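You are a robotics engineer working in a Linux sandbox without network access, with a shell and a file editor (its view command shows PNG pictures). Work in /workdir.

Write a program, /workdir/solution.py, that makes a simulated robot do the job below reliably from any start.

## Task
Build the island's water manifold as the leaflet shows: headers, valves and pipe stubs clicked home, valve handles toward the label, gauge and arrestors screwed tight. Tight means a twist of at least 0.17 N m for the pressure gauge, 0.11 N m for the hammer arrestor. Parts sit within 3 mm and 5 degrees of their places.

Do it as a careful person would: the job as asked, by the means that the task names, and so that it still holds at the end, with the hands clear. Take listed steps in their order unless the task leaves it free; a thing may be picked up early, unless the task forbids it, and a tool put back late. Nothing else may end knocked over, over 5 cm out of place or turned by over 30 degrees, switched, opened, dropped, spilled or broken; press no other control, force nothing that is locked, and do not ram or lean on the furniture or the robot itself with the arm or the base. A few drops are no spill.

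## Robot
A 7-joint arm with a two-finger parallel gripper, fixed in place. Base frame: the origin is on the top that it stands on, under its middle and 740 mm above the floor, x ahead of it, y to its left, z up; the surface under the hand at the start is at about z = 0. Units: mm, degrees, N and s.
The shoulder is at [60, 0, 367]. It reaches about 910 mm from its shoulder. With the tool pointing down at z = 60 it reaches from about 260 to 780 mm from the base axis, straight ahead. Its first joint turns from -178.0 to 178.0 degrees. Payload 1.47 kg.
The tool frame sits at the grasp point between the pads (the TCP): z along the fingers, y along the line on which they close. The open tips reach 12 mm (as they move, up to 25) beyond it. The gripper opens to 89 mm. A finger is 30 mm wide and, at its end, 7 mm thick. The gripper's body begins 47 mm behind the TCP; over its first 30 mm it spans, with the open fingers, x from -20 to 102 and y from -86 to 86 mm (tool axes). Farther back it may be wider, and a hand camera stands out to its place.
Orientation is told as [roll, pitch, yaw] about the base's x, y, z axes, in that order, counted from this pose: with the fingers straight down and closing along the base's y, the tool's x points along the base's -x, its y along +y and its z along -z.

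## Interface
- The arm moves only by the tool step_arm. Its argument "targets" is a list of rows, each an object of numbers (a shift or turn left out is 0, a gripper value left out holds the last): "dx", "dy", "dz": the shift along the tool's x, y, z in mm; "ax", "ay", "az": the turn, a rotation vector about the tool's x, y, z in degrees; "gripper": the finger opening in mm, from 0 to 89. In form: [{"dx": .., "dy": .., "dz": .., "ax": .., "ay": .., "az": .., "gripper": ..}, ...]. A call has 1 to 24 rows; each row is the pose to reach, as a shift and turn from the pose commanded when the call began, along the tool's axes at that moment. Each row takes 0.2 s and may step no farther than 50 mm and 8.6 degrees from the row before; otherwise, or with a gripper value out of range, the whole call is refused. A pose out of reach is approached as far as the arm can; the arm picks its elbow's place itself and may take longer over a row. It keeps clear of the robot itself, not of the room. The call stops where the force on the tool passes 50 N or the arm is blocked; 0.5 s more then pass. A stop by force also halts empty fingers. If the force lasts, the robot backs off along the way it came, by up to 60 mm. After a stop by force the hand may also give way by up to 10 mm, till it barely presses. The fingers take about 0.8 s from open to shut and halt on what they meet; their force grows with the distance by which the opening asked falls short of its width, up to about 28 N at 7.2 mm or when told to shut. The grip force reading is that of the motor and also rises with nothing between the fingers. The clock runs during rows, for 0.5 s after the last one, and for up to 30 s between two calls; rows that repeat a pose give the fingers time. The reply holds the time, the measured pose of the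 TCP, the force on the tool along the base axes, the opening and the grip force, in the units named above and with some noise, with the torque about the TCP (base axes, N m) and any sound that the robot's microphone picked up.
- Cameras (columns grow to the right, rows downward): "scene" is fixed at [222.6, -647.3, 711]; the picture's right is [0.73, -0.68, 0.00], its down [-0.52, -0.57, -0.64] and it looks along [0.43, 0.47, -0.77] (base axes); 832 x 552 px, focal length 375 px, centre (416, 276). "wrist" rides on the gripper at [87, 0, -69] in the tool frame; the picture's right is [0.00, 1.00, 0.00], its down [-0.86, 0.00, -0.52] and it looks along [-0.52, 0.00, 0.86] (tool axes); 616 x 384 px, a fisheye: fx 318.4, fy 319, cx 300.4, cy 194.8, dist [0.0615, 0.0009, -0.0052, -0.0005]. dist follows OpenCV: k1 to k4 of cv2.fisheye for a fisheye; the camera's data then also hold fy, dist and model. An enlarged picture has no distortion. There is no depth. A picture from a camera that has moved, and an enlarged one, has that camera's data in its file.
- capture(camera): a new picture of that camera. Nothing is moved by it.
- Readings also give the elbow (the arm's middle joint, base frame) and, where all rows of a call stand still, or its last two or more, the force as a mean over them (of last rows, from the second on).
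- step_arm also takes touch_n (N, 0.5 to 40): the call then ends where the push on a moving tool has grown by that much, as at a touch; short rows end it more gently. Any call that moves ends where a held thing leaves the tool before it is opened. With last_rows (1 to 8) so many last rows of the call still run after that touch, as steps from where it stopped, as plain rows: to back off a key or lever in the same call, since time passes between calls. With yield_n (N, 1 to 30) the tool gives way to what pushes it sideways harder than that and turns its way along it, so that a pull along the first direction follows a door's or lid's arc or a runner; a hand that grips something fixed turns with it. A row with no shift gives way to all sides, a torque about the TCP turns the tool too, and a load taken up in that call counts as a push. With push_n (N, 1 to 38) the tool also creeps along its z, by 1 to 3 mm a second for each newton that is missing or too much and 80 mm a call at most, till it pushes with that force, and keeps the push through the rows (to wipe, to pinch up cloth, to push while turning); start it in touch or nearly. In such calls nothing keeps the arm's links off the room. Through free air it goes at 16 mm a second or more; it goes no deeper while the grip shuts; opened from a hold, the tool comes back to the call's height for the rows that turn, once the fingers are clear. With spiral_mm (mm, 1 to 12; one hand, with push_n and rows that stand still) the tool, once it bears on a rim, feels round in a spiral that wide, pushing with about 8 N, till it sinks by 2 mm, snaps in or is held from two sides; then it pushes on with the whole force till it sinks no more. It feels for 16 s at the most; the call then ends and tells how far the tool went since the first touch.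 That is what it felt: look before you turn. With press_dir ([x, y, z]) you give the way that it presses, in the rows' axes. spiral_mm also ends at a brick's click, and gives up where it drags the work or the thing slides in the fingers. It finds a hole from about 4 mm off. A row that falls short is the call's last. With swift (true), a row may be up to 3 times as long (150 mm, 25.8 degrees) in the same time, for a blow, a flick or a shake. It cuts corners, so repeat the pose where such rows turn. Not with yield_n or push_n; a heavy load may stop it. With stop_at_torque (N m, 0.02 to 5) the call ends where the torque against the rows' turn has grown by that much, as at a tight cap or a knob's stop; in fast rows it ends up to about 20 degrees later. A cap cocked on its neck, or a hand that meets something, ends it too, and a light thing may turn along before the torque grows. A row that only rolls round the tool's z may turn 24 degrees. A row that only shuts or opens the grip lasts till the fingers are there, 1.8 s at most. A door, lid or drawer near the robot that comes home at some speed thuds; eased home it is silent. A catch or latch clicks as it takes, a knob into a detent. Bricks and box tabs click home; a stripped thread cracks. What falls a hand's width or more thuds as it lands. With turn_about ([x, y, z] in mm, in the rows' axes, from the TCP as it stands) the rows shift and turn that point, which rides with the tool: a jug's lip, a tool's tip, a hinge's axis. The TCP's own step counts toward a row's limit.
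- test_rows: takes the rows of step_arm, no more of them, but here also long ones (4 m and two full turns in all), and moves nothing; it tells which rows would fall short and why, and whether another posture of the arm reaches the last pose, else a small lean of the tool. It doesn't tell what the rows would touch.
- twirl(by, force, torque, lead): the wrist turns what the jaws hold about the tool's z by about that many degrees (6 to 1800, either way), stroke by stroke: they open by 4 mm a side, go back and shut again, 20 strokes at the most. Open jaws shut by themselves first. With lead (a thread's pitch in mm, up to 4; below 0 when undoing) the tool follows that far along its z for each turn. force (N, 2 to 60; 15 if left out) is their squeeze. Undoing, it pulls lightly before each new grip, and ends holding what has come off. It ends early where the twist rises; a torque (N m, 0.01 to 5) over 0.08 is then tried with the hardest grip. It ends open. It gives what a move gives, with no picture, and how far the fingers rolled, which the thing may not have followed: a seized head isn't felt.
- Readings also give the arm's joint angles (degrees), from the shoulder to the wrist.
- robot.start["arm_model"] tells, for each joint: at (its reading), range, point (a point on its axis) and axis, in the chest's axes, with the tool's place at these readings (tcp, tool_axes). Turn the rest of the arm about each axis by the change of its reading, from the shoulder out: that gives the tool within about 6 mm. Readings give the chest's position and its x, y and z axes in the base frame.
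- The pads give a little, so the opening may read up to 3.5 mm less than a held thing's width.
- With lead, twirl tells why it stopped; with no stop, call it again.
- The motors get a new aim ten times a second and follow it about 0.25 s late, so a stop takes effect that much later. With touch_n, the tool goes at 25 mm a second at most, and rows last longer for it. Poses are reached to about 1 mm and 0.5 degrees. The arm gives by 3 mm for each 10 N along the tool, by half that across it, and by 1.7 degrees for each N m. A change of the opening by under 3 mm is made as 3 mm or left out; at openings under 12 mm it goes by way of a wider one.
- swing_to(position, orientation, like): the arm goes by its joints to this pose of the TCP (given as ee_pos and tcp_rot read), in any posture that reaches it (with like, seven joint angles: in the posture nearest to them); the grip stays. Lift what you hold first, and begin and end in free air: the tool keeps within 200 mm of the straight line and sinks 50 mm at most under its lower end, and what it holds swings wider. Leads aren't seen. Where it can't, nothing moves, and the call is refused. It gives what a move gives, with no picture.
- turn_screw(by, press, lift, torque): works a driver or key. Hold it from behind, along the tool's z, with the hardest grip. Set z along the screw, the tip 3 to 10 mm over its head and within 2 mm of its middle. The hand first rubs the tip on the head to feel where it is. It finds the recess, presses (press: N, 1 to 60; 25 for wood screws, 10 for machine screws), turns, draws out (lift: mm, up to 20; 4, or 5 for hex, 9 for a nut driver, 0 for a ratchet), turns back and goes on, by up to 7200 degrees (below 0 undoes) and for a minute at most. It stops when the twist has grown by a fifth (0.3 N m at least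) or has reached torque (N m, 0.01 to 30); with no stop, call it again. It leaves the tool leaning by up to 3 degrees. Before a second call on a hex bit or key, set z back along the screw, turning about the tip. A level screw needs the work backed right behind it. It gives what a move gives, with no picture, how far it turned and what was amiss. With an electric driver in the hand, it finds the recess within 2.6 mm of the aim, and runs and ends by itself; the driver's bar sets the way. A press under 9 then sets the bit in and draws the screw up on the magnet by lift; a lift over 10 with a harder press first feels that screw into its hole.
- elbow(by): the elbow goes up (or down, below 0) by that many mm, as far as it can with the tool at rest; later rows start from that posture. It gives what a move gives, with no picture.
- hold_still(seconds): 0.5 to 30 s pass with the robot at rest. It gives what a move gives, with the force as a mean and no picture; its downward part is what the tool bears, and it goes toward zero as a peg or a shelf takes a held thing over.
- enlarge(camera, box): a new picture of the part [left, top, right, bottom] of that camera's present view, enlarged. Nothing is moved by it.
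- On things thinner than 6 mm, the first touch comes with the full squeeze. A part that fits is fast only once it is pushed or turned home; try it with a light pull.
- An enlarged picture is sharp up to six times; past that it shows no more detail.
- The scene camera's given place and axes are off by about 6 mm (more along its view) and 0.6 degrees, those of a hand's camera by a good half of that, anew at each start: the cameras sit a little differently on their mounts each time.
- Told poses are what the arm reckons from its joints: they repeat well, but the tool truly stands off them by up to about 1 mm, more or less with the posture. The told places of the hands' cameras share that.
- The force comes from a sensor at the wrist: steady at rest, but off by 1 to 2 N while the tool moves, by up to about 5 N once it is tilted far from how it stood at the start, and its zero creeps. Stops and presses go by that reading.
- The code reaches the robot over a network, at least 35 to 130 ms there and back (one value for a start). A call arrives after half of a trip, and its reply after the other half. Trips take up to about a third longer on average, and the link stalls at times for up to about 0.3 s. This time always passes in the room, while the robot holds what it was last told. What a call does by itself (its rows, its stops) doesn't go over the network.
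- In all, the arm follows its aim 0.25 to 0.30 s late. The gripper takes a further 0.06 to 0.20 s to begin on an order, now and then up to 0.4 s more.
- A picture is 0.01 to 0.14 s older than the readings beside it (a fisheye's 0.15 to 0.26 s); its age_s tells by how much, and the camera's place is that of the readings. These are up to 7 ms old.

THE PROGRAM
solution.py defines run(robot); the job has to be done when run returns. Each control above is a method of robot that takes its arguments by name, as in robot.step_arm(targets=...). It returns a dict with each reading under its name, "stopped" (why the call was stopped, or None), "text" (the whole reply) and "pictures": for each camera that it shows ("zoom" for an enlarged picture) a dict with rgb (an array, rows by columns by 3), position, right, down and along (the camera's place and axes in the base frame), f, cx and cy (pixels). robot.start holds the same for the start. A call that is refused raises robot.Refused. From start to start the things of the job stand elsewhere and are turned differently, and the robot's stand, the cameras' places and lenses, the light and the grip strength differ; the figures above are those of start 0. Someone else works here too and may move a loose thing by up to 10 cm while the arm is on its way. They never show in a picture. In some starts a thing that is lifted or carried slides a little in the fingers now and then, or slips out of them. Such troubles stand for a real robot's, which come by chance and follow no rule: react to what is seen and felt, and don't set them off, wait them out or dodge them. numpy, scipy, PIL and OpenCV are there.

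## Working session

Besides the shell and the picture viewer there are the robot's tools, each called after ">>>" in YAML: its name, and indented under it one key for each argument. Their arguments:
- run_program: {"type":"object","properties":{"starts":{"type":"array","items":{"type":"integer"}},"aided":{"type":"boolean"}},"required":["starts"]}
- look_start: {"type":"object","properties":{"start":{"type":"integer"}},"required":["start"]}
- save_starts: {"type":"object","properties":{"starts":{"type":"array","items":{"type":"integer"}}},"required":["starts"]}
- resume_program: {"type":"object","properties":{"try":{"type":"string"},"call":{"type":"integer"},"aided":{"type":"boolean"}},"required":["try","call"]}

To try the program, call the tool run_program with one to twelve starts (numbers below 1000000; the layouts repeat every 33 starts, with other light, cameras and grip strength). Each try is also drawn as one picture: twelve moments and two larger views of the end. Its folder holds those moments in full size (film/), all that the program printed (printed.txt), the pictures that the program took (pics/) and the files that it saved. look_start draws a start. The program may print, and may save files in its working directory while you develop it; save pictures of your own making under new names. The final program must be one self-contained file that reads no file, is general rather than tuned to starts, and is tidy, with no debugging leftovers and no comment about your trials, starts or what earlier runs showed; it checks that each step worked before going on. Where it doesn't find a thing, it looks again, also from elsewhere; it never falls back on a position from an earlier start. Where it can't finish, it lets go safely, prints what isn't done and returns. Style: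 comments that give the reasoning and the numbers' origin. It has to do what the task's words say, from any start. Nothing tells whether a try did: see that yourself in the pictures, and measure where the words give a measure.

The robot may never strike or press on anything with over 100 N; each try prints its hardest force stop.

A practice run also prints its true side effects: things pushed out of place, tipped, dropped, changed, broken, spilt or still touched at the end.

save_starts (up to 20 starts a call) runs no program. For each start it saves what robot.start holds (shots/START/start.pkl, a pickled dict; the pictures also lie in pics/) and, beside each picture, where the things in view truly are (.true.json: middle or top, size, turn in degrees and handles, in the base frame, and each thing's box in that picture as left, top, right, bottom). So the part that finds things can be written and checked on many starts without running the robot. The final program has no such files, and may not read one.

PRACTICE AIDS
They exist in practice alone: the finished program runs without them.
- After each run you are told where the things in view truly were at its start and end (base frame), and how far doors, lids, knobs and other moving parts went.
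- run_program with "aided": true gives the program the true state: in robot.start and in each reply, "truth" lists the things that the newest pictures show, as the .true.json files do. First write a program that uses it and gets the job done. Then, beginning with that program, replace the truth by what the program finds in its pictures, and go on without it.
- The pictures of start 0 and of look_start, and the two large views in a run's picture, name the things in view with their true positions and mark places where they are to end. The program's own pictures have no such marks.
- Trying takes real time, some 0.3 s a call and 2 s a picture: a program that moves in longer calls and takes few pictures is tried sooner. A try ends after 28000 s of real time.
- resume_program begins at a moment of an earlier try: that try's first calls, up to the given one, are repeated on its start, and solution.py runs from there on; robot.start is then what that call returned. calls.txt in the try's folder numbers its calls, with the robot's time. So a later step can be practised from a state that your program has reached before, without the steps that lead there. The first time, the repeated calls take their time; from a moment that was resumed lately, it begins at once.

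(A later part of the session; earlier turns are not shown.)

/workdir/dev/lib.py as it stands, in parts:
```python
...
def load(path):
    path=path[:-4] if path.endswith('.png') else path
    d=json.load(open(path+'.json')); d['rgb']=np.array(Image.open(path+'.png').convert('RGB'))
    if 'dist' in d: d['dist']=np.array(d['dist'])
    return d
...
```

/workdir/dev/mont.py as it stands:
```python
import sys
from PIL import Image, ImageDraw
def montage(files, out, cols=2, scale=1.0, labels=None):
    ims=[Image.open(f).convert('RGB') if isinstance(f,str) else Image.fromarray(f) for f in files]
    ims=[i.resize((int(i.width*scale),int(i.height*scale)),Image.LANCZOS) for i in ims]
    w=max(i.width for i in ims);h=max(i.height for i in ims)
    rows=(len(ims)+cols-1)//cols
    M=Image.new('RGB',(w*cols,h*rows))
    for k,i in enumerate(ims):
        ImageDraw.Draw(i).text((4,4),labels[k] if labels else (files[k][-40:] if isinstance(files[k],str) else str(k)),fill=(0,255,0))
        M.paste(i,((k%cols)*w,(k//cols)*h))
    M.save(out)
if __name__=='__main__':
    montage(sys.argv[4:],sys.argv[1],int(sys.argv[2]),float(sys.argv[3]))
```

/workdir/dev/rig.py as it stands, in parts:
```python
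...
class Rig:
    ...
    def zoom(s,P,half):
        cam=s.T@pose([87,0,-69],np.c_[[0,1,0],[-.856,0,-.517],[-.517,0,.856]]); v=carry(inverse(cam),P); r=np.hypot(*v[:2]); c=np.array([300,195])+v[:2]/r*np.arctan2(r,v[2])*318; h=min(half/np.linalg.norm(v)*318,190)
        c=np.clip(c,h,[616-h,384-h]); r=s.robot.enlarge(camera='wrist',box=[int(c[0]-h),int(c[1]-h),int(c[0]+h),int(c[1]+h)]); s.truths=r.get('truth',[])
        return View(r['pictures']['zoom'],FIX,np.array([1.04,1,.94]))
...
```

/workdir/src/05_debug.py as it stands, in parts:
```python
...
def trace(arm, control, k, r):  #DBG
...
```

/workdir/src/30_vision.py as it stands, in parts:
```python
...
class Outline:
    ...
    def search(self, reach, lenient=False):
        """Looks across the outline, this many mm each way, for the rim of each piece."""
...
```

View /tmp/a.png

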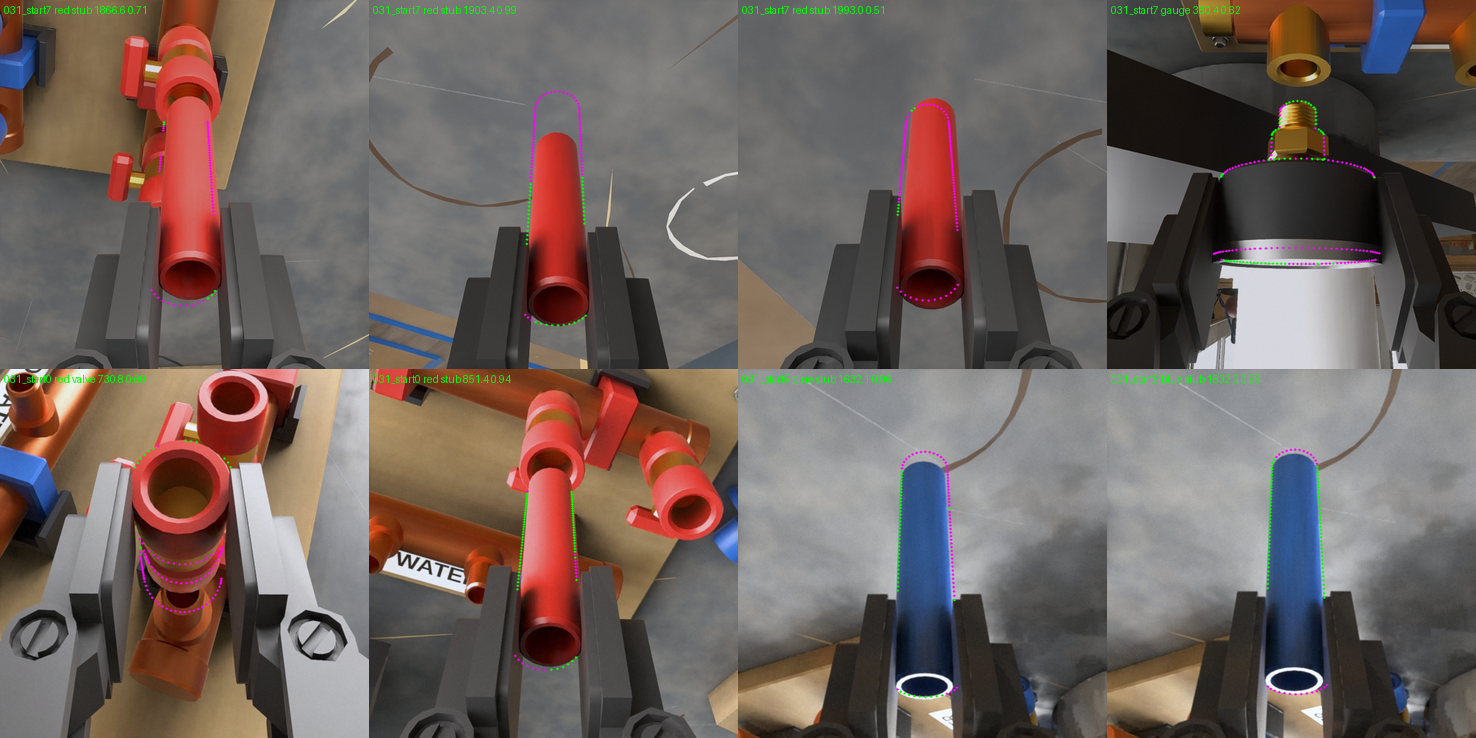

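```bash
cd /workdir && cat dev/lib.py dev/edit.py dev/build.py dev/lg; ls dev runs | head -80; cat dev/exp.sh dev/rig.py
```

```text
import sys,glob,json,pickle,os
sys.path.insert(0,'/workdir/dev')
import numpy as np
from PIL import Image
from mont import montage
np.set_printoptions(precision=2,suppress=True,linewidth=170)
for _f in sorted(glob.glob('/workdir/src/*.py')):
    exec(compile(open(_f).read(),_f,'exec'))
def load(path):
    path=path[:-4] if path.endswith('.png') else path
    d=json.load(open(path+'.json')); d['rgb']=np.array(Image.open(path+'.png').convert('RGB'))
    if 'dist' in d: d['dist']=np.array(d['dist'])
    return d
def fixpose(f): return pose(f[:3],Rotation.from_rotvec(f[3:6],degrees=True).as_matrix())
def draw(view,things,im=None,scale=1,reach=1.5,colour=None):
    if im is None: im=cv2.resize(np.uint8(np.clip(view.rgb,0,255)),None,fx=scale,fy=scale,interpolation=cv2.INTER_CUBIC)
    for solids,T in things:
        o=Outline(view,solids,T).search(reach)
        if not len(o.points): continue
        good=(o.strength>.5)&(abs(o.misfit(T))<np.maximum(.8,1.3/o.scale))
        for p,g in zip((o.expected+.5)*scale-.5,good): cv2.circle(im,(int(p[0]*8),int(p[1]*8)),8 if view.bend is None else 4,colour or ((0,255,0) if g else (255,0,255)),-1,cv2.LINE_AA,3)
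    return im
def ortho(s,O,U,V,ur,vr,sc,grid=10):
    u=np.arange(ur[0],ur[1],1/sc);v=np.arange(vr[1],vr[0],-1/sc)
    P=np.array(O)+u[None,:,None]*np.array(U)+v[:,None,None]*np.array(V)
    m=s.pixels(P).astype(np.float32); im=np.uint8(np.clip(cv2.remap(s.rgb,m[...,0],m[...,1],cv2.INTER_CUBIC),0,255))
    if grid:
        o=im.copy()
        for g in np.arange(np.ceil(ur[0]/grid)*grid,ur[1],grid): x=int(round((g-ur[0])*sc)); cv2.line(o,(x,0),(x,len(v)),(0,255,0),1)
        for g in np.arange(np.ceil(vr[0]/grid)*grid,vr[1],grid): y=int(round((vr[1]-g)*sc)); cv2.line(o,(0,y),(len(u),y),(0,255,0),1)
        im=cv2.addWeighted(im,.7,o,.3,0); k=max(1,int(np.ceil(35/(grid*sc))))*grid
        for g in np.arange(np.ceil(ur[0]/k)*k,ur[1],k): cv2.putText(im,f'{g:.0f}',(int((g-ur[0])*sc)+1,len(v)-3),0,.4,(255,255,0))
        for g in np.arange(np.ceil(vr[0]/k)*k,vr[1],k): cv2.putText(im,f'{g:.0f}',(1,int((vr[1]-g)*sc)-1),0,.4,(255,255,0))
    return im
def shapefit(views,build,par,place,pp,doubts=None,reaches=(4,3,2,1.5,1.5),mountfree=False,log=True):
    """fit shape parameters (dict) and pose parameters (array; place(pp)->T, may set view poses)"""
    from scipy.optimize import least_squares
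    keys=list(par); x0=np.r_[[par[k] for k in keys],pp]; x=x0.copy(); n=len(keys)
    for r in reaches:
        S=build(dict(zip(keys,x[:n]))); T=place(x[n:])
        os_=[Outline(v,S,T).search(r) for v in views]
        C=np.vstack([s.corners for s in S]); D=[]
        for i in range(n):
            y=x[:n].copy(); y[i]+=.01; D.append((np.vstack([s.corners for s in build(dict(zip(keys,y)))])-C)/.01)
        D=np.array(D); own=np.concatenate([[i]*len(s.corners) for i,s in enumerate(S)]); col=np.array([S[i].colour for i in own])
        M=[]
        for o in os_:
            m=np.zeros((n,len(o.points),3))
            for j,p in enumerate(o.points):
                best=(9,)
                for i,s in enumerate(S):
                    if s.colour!=o.palette[j] or abs((s.planes[:,:3]@p+s.planes[:,3]).max())>.05: continue
                    idx=np.where(own==i)[0]; d=C[idx]-p; L=np.linalg.norm(d,axis=1)+1e-9; c=(d/L[:,None])@(d/L[:,None]).T
                    a,b=np.unravel_index(c.argmin(),c.shape)
                    if c[a,b]<best[0]: best=(c[a,b],idx[a],idx[b],L[b]/(L[a]+L[b]))
                if len(best)>1: m[:,j]=D[:,best[1]]*best[3]+D[:,best[2]]*(1-best[3])
            M.append(m)
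        base=[o.points.copy() for o in os_]; xb=x.copy()
        def res(y):
            T=place(y[n:]); out=[]
            for o,b,m in zip(os_,base,M):
                o.points=b+np.tensordot(y[:n]-xb[:n],m,1); out.append(o.misfit(T)*np.sqrt(o.weights*o.strength*np.minimum(1,o.scale/2)))
            return np.concatenate(out+[(y-x0)*.03])
        s=least_squares(res,x,loss='cauchy',f_scale=r/6); x=s.x
    print({k:round(float(v),2) for k,v in zip(keys,x[:n])},x[n:],'support',round(support(os_,place(x[n:])),2),'med',np.median(abs(s.fun[s.fun!=0])).round(3))
    return build(dict(zip(keys,x[:n]))),place(x[n:]),x[n:]
def truth(s):
    out={}
    for c in ('scene','wrist'):
        d=json.load(open(f'/workdir/shots/{s%33}/pics/000_{c}.true.json'))
        for t in d['things']: out[(t['name'],tuple(t['centre']))]=t
    return list(out.values())
def survey_pics(run): return [load(f) for f in sorted(glob.glob(f'/workdir/runs/{run}/pics/*_wrist.png'))[1:7]]
MOUNT=pose([87,0,-69],np.c_[[0,1,0],[-.856,0,-.517],[-.517,0,.856]])
def mkview(p,mount=np.eye(4),grey=np.ones(3),w=88,tool=None):
    if tool is None:
        told=pose(p['position'],Rotation.from_matrix(np.c_[p['right'],p['down'],p['along']]).as_matrix()); tool=told@inverse(MOUNT)
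    return View(p,tool,mount,grey,[(finger_shapes(w),tool),(STAND,np.eye(4))])
COL={'blue':(60,110,255),'red':(230,40,40),'copper':(200,110,60),'brass':(220,190,60),'wood':(190,160,110),'white':(240,240,240),'black':(20,20,20),'plain':(150,150,150)}
def topdown(things,extra=(),x=(-150,850),y=(-900,800),sc=0.45,title=''):
    im=np.full((int((x[1]-x[0])*sc),int((y[1]-y[0])*sc),3),100,np.uint8)
    S=[(s.colour,carry(T,s.corners)) for solids,T in [t.body for t in things]+[(STAND[:3],np.eye(4))]+list(extra) for s in solids]
    for c,P in sorted(S,key=lambda e:e[1][:,2].max()):
        h=cv2.convexHull(np.int32(np.c_[(y[1]-P[:,1]),(x[1]-P[:,0])]*sc*16)); cv2.fillConvexPoly(im,h,COL[c],cv2.LINE_AA,4)
    cv2.putText(im,title,(5,15),0,.5,(255,255,0)); return im
def rested(t):
    if t.kind is not BOARD:
        R=max(t.kind.rests,key=lambda R:R[2,:3]@t.pose[2,:3]); a=np.argmin(abs(R[2,:3])); t.pose=pose([*t.place[:2],0])@turn(Z,azimuth(t.pose[:3,a])-azimuth(R[:3,a]))@R
    return t
def layout(r): return [rested(Thing(KINDS[i],T)) for i,T in pickle.load(open(f'/tmp/k{r}.pkl','rb'))]
def records(run):
    out=[]; f=open(f'/workdir/runs/{run}/fits.pkl','rb')
    while True:
        try: out.append(pickle.load(f))
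        except EOFError: return out
@functools.cache
def _index(run): return [(p[:-5],json.load(open(p))) for p in sorted(glob.glob(f'/workdir/runs/{run}/pics/*.json')) if 'scene' not in p and 'true' not in p]
def views_of(run,r):
    V=[]
    for pos,f,tool,w in r['views']:
        p=min(_index(run),key=lambda e:np.linalg.norm(np.array(e[1]['position'])-pos)+abs(e[1]['f']-f))[0]
        V.append(View(load(p),tool,r['mount'],r['grey'],[(finger_shapes(w)+HAND_BODY[:1],tool),(STAND,np.eye(4))])); V[-1].name=os.path.basename(p)
    return V
def others_of(r): return [(KINDS[i].solids,T) for i,T in r['others']]
def overlay(view,solids,T,others=(),reach=1.5):
    im=np.uint8(np.clip(view.rgb,0,255)).copy(); o=Outline(view,solids,T,others).search(reach)
    if len(o.points):
        good=(o.strength>.5)&(abs(o.misfit(T))<np.maximum(.8,1.3/o.scale))
        for p,g in zip(o.expected,good): cv2.circle(im,(int(p[0]*8),int(p[1]*8)),12 if view.bend is None else 5,(0,255,0) if g else (255,0,255),-1,cv2.LINE_AA,3)
    return im
def states(run): return sorted((float(os.path.basename(f)[6:-4]),f) for f in glob.glob(f'/workdir/runs/{run}/state_*.pkl'))
def state(run,t):
    d=pickle.load(open([f for a,f in states(run) if a<=t][-1],'rb')); things=[]
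    for i,T,b,c in d['things']: things.append(Thing(KINDS[i],T,b)); things[-1].clicked=c
    return things
def sub(f,a,b):
    f='/workdir/src/'+f; s=open(f).read(); assert s.count(a)==1,(f,s.count(a),a); open(f,'w').write(s.replace(a,b))
def between(f,a,b,new):
    """replace from the start of a up to (not including) b"""
    f='/workdir/src/'+f; s=open(f).read(); assert s.count(a)==1,(f,s.count(a),a); i=s.index(a); j=s.index(b,i+1) if b else len(s); open(f,'w').write(s[:i]+new+s[j:])
import sys,glob
src=''.join(open(f).read() for f in sorted(glob.glob('/workdir/src/*.py')))
if 'final' in sys.argv: src=''.join(l for l in src.splitlines(True) if '#DBG' not in l)
open('/workdir/solution.py','w').write(src); compile(src,'s','exec'); print(len(src.splitlines()),'lines')
#!/bin/bash
# dev/lg RUN [pattern] : compact log
grep -v -e candidate -e '^found' -e 'the force on the tool changed' /workdir/runs/$1/log.txt | cut -c1-${W:-170}
dev:
base0.py
build.py
cal0.py
core0.py
det.py
edit.py
exp.sh
fix0.npy
fix0b.npy
hold.py
kin0.py
lg
lib.py
mont.py
plan0.py
py
rig.py
vis0.py

runs:
002_start1
004_start0
005_start0
006_start0
007_start100
007_start101
007_start102
007_start103
007_start106
007_start108
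007_start109
007_start111
007_start116
007_start119
007_start120
007_start121
008_start0
009_start0
010_start0
011_start0
012_start0
013_start0
014_start0
015_start0
016_start0
017_start0
018_start0
019_start0
020_start0
021_start0
022_start0
023_start0
024_start0
025_start0
026_start0
027_start0
028_start0
029_start0
030_start0
031_start0
031_start2
031_start5
031_start7
#!/bin/bash
cd /workdir; cat src/10_geometry.py src/20_models.py src/30_vision.py src/40_kinematics.py dev/rig.py $1 > solution.py

LOG=open('log.txt','w')
np.set_printoptions(precision=1,suppress=True,linewidth=200)
def log(*a): print(*a,file=LOG,flush=True)
FIX=pose([0.89,1.23,-4.72],Rotation.from_rotvec([0.14,-0.23,-0.22],degrees=True).as_matrix())
BOARD=pose([254.94,-110.7,18])@turn(Z,-89.96)
def tip(w): return np.sqrt(55**2-(w/2-9)**2)-30
class Rig:
    def __init__(s,robot): s.robot=robot; s.note(robot.start) if 'ee_pos' in robot.start else s.do('hold_still',seconds=.5)
    def note(s,r):
        s.last=r; s.T=pose(r['ee_pos'],Rotation.from_euler('xyz',r['tcp_rot'],degrees=True).as_matrix())@FINGERS_DOWN; s.q=np.array(r['joint angles']); return r
    def do(s,name,**k): return s.note(getattr(s.robot,name)(**k))
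    def show(s,tag=''):
        r=s.last; log(tag,{k:(v[:170] if isinstance(v,str) and k=='stopped' else v) for k,v in r.items() if k not in('text','truth','pictures','chest position','chest axes','arm_model','elbow','joint angles','gripper_force',"joints allow a turn about the tool's z of") and v is not None and not k.startswith('stopped in')})
    def hop(s,q):
        T=forward(q)[0,0]
        s.do('swing_to',position=T[:3,3].tolist(),orientation=Rotation.from_matrix((T@FINGERS_DOWN)[:3,:3]).as_euler('xyz',degrees=True).tolist(),like=q.tolist())
    def hops(s,q,depth=0):
        try: s.hop(q)
        except s.robot.Refused:
            log('refused',depth,s.q,q)
            if depth>2: raise
            s.hops((s.q+q)/2,depth+1); s.hops(q,depth+1)
    def swing(s,T,grip=None):
        if grip is not None: s.grip(grip)
        Q=postures(T); q=Q[np.argmin(strain(Q)+(abs(Q-s.q).max(1)/200))]; q0=s.q
        def line(q):
            q0=s.q.copy(); n=int(np.ceil(abs(q-q0).max()/45))
            for i in range(1,n+1):
                s.hops(q0+(q-q0)*i/n)
        if abs(q-q0).max()>35:
            for v in (q0.copy(),q.copy()): v[1]=min(v[1],-15); v[3]=110; line(v)
        line(q)
        if np.linalg.norm(s.T[:3,3]-T[:3,3])>5: s.go(T)
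        assert np.linalg.norm(s.T[:3,3]-T[:3,3])<5
        log('swing',q,s.q-q,s.T[:3,3]-T[:3,3])
    def go(s,T,step=45,hold=0,grip=None,**k):
        D=inverse(s.T)@T; w=rotation_vector(D); n=int(max(1,np.ceil(np.linalg.norm(D[:3,3])/step),np.ceil(np.linalg.norm(w)/8)))
        rows=[dict(zip(('dx','dy','dz','ax','ay','az'),(np.r_[D[:3,3],w]*min(1,(i+1)/n)).tolist())) for i in range(n+hold)]
        if grip is not None:
            for r in rows: r['gripper']=grip
        return s.do('step_arm',targets=rows,**k)
    def by(s,v,**k): return s.go(shifted(s.T,v),**k)
    def grip(s,w): return s.do('step_arm',targets=[{'gripper':w}])
    def push(s,f,n=5,**k): return s.do('step_arm',targets=[{}]*n,push_n=f,press_dir=(s.T[:3,:3].T@-Z).tolist(),**k)
    def zoom(s,P,half):
        cam=s.T@pose([87,0,-69],np.c_[[0,1,0],[-.856,0,-.517],[-.517,0,.856]]); v=carry(inverse(cam),P); r=np.hypot(*v[:2]); c=np.array([300,195])+v[:2]/r*np.arctan2(r,v[2])*318; h=min(half/np.linalg.norm(v)*318,190)
        c=np.clip(c,h,[616-h,384-h]); r=s.robot.enlarge(camera='wrist',box=[int(c[0]-h),int(c[1]-h),int(c[0]+h),int(c[1]+h)]); s.truths=r.get('truth',[])
        return View(r['pictures']['zoom'],FIX,np.array([1.04,1,.94]))
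    def scene(s,P,half=40):
        d=np.array(P)-[222.6,-647.3,711]; a=d@[.43,.47,-.77]; u,v=416+375*(d@[.73,-.68,0])/a,276+375*(d@[-.52,-.57,-.64])/a
        s.truths=s.robot.enlarge(camera='scene',box=[int(u-half*1.5),int(v-half),int(u+half*1.5),int(v+half)]).get('truth',[])
    def truth(s,name,near=None):
        for t in s.truths:
            if name in t['name'] and (near is None or np.linalg.norm((np.array(t['centre'])-near)[:2])<40): log('   T',t['name'],t['centre'],t['yaw'],t['tilt'],t['foot_top_z'])
def round_grasp(alpha,phi,s,u,w,flip=1):
    """tool in part frame. alpha: tool z from -axis; phi: azimuth of the side the hand is on; s,u: tip centre"""
    h=heading(phi); a=np.radians(alpha); z=-Z*np.cos(a)-h*np.sin(a); x=flip*(Z*np.sin(a)-h*np.cos(a))
    return frame(Z*s-h*u-z*tip(w),z,x)
```

```bash
cd /workdir && dev/lg 031_start0 | grep -n -A22 'insert red valve' | head -64 | cut -c1-140; head -3 runs/031_start0/calls.txt; ls runs/031_start0 | head -20 | tr '\n' ' '; cat start0/pics/000_scene.json
```

```text
103:  insert red valve h 17.07 of 20 F [0.1 0.1 0.1] d=[ 0.4 -0.5 17.1] r=[ 0.1  0.1 -0. ] tilt 60.46
104-   ! 669.40 step_arm {'push_n': 10, 'spiral_mm': 4} {'stopped': 'stopped in row 3: it sank and bears again, or is held from two sides; '
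105-  spiralled h 4.47 F [-1.2 -0.7  5.4] d=[-0.1 -0.4  4.5] r=[1.8 0.9 0.9]
106-  push [-1.2 -0.7  5.4] over lowest 8.47
107-  push [ 0.4 -0.5  6.5] over lowest 8.47
108-  push [-1.3 -1.1 12.9] over lowest 8.27
109-  push [-1.2 -1.7 17.4] over lowest 7.47
110-   ! 673.50 step_arm  {'heard': 'snap'}
111-  push [ 0.1 -2.  10.8] over lowest 3.57
112-  pushed h -0.43 d=[ 0.2 -0.  -0.4] r=[2.1 0.9 0.8] 1
113-  measure red valve 1 0.71 d=[-0.4 -0.   0.7] r=[-0.2 -0.   1.6]
114-  spin 1.61
115-DONE red valve t 687.00 cpu 164.24
116-plan red valve [ 535.2 -414.8   13.2] 4.45 t 698.00
117-  pick red valve [ 535.2 -414.9   12.9] alone d=[ 0.1 -0.8  0. ] r=[-0.1  0.8  0.2] both d=[ 0.  -0.1 -0.3] r=[-0.2  1.   0.1]
118-  gripped 25.60 of 26.30 aim [ 0.7  0.5 -0.5] F [0.4 1.3 0.5] tilt 28.02 open 32
119-  hold red valve 1 0 0.31 tool d [0.8 0.1 1.5] r [-0.1  1.2  0. ]
120-  hold red valve 3 0 0.51 tool d [ 0.2 -0.1  3.6] r [ 0.8  5.9 -0.2]
121-  hold red valve 3 -12 0.36 tool d [-1.4  0.1  3.7] r [-1.2  0.   0.4]
122-  hold red valve 3 12 0.60 tool d [ 3.5 -0.2  2.6] r [ 2.1 13.  -0.4]
123-  hold red valve 3 -25 0.13 tool d [-3.5  0.3 -9.6] r [  1.  -24.2  -0.6]
124-  hold red valve 3 25 0.60 tool d [ 4.6 -0.2  1.3] r [ 1.2 14.  -0.2]
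125:  insert red valve h 15.20 of 20 F [-0.4  0.1  4.1] d=[ 0.1 -0.3 15.2] r=[ 0.4  0.2 -0.1] tilt 57.00
126-  push [-0.4  0.1  4.1] over lowest 19.20
127-  push [-0.1 -0.3  6.2] over lowest 18.00
128-  push [ 0.3 -0.6  3.5] over lowest 14.80
129-  push [-1.3 -1.6  9.7] over lowest 14.70
130-  push [-1.  -1.9 14.3] over lowest 14.10
131-  push [-1.3 -2.3 18.2] over lowest 13.40
132-  push [-0.9 -3.  21.4] over lowest 13.00
133-  push [-1.  -2.8 22.4] over lowest 12.90
134-  push [-0.5 -3.1 23.4] over lowest 12.10
135-  push [-0.8 -3.1 23.4] over lowest 12.10
136-  push [-0.5 -3.1 23.6] over lowest 11.70
137-  pushed h 7.90 d=[ 0.6 -0.4  7.9] r=[ 0.3 -0.2 -0.1] 0
138-  touch d=[ 0.1 -0.7  5.2] r=[ 0.1 -0.1 -0.1] [0.  1.6 1.1] tilt 0.00
139-  push [-0.1  0.3  0.6] over lowest 9.18
140-  push [-1.1  1.   7. ] over lowest 9.08
141-  push [-2.7  2.4 15.5] over lowest 8.58
142-   ! 776.20 step_arm  {'heard': 'snap'}
143-  push [-3.3  3.2 15.2] over lowest 4.78
144-  pressed d=[-0.  -0.8  0.8] r=[-0.  -0.1 -0.1] [0.3 1.3 7.3] 1
145-  measure red valve 1 0.77 d=[ 0.  -0.6  1. ] r=[-0.2  0.3 -2.9]
146-  spin -2.88
147-  turning red valve -2.88 [-34.   2.  -9. 154.   1.  24. -88.]
1 1.8 s swing_to
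2 3.5 s swing_to
3 5.2 s swing_to
calls.txt film film.png fits.pkl fits.txt log.txt pics printed.txt solution.py state_107.3.pkl state_180.7.pkl state_277.1.pkl state_305.1.pkl state_330.4.pkl state_356.2.pkl state_382.5.pkl state_409.2.pkl state_442.7.pkl state_473.3.pkl state_617.5.pkl {"position": [222.6, -647.3, 711.0], "right": [0.7345, -0.6787, 0.0], "down": [-0.5223, -0.5652, -0.6385], "along": [0.4333, 0.4689, -0.7696], "f": 374.9, "cx": 416.0, "cy": 276.0, "age_s": 0.041}
```

```bash
cd /workdir && cat > /tmp/q.py <<'E'
import re,glob,numpy as np
for f in sorted(glob.glob('runs/03[01]*/trace.txt')):
    Q=[];
    for l in open(f):
        m=re.search(r' q \[([^\]]*)\]',l)
        if m: Q.append(list(map(int,m.group(1).split()))+['swing' in l])
    Q=np.array(Q)
    print(f,len(Q),Q[Q[:,7]==1].min(0)[:7],Q[Q[:,7]==0].min(0)[:7],Q.max(0)[:7])
E
python3 /tmp/q.py; grep -h refused runs/03[01]*/log.txt | cut -c1-190 | awk 'NR%6==1' | head -12; grep -B3 -A2 'blocked' runs/031_start7/trace.txt | cut -c1-230 | head -12; python3 -c "
import json;d=json.load(open('shots/0/pics/000_scene.true.json'));print(d['things'][3]);print(d['things'][8])
from PIL import Image;import glob
print({Image.open(f).size for f in glob.glob('runs/031_start0/pics/*zoom.png')})"
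```

```text
runs/030_start0/trace.txt 411 [ -98  -33  -56   51  -53  -21 -156] [ -98  -33  -46   40  -61  -22 -156] [106  79  30 170  42 112 159]
runs/031_start0/trace.txt 524 [ -93  -33  -47   51  -47   17 -156] [ -93  -33  -47   40  -50    0 -157] [102  79  31 173  43 112 160]
runs/031_start5/trace.txt 1364 [-115  -33  -50   69 -169  -64 -162] [-115  -35  -50   69 -173  -49 -167] [103  58  60 173  56 114 159]
runs/031_start7/trace.txt 1300 [-146  -33  -31   60  -51  -22 -159] [ -91  -33  -31   53  -48  -22 -157] [106  72  74 170  78 113 160]
   refused [-142.7   12.    70.9  145.   -45.9   46.4  106. ] [-146.7   36.2   75.2  171.   -50.1   19.   109.1] it found no way there; nothing moved
303.20 swing_to   [365.4 262.  294.4] e [0.4 0.1 0.3] F [-1.   0.9 -3.3] M [ -6. -10.  13.] w 28.10 q [ 51  24   0  95 -16 104 -34] 
304.60 swing_to   [386.5 189.5 294.3] e [ 0.4 -0.6 -0.4] F [-0.4  1.1 -3.1] M [-6. -8. 14.] w 28.10 q [ 40  22   0  98 -14 106 -67] 
306.00 swing_to   [392.3 120.3 296.5] e [0.2 0.1 0. ] F [-1.1  1.3 -2.8] M [ -4. -16.  20.] w 28.10 q [ 29  21   0 100 -13 109 -99] 
307.40 swing_to   [413.7 136.6 110.7] e [ 0.8  0.  12.9] F [-0.2  1.6 -1.6] M [  0. -15.  17.] w 28.10 q [ 28  44   1  97 -13  90 -99] {'stopped': 'the arm was blocked (hand on something outside); the commanded pose is'}
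310.40 step_arm 12 {'touch_n': 6} [372.5  96.9  89.2] e [-0.7 -0.8 12.9] F [-1.   1.1 -2.4] M [  1. -17.  19.] w 28.10 q [ 26  39   1 111 -14  81 -99] 
311.20 step_arm 1 {'touch_n': 6} [374.3  98.6  89.4] e [-0.3  0.2 12.6] F [-1.2  0.9 -2.7] M [  0. -17.  18.] w 28.10 q [ 26  39   1 111 -14  81 -98] 
{'name': 'hammer arrestor', 'centre': [464.0, 254.0, 13.0], 'size': [25.0, 25.0, 98.0], 'yaw': -53.0, 'tilt': 90, 'foot_top_z': [0.0, 25.0], 'box': [249, 200, 283, 212]}
{'name': 'red valve', 'centre': [543.0, -411.0, 13.0], 'size': [28.0, 40.0, 60.0], 'yaw': -157.0, 'tilt': 90, 'foot_top_z': [-2.0, 29.0], 'box': [439, 329, 470, 354]}
{(616, 616)}
```

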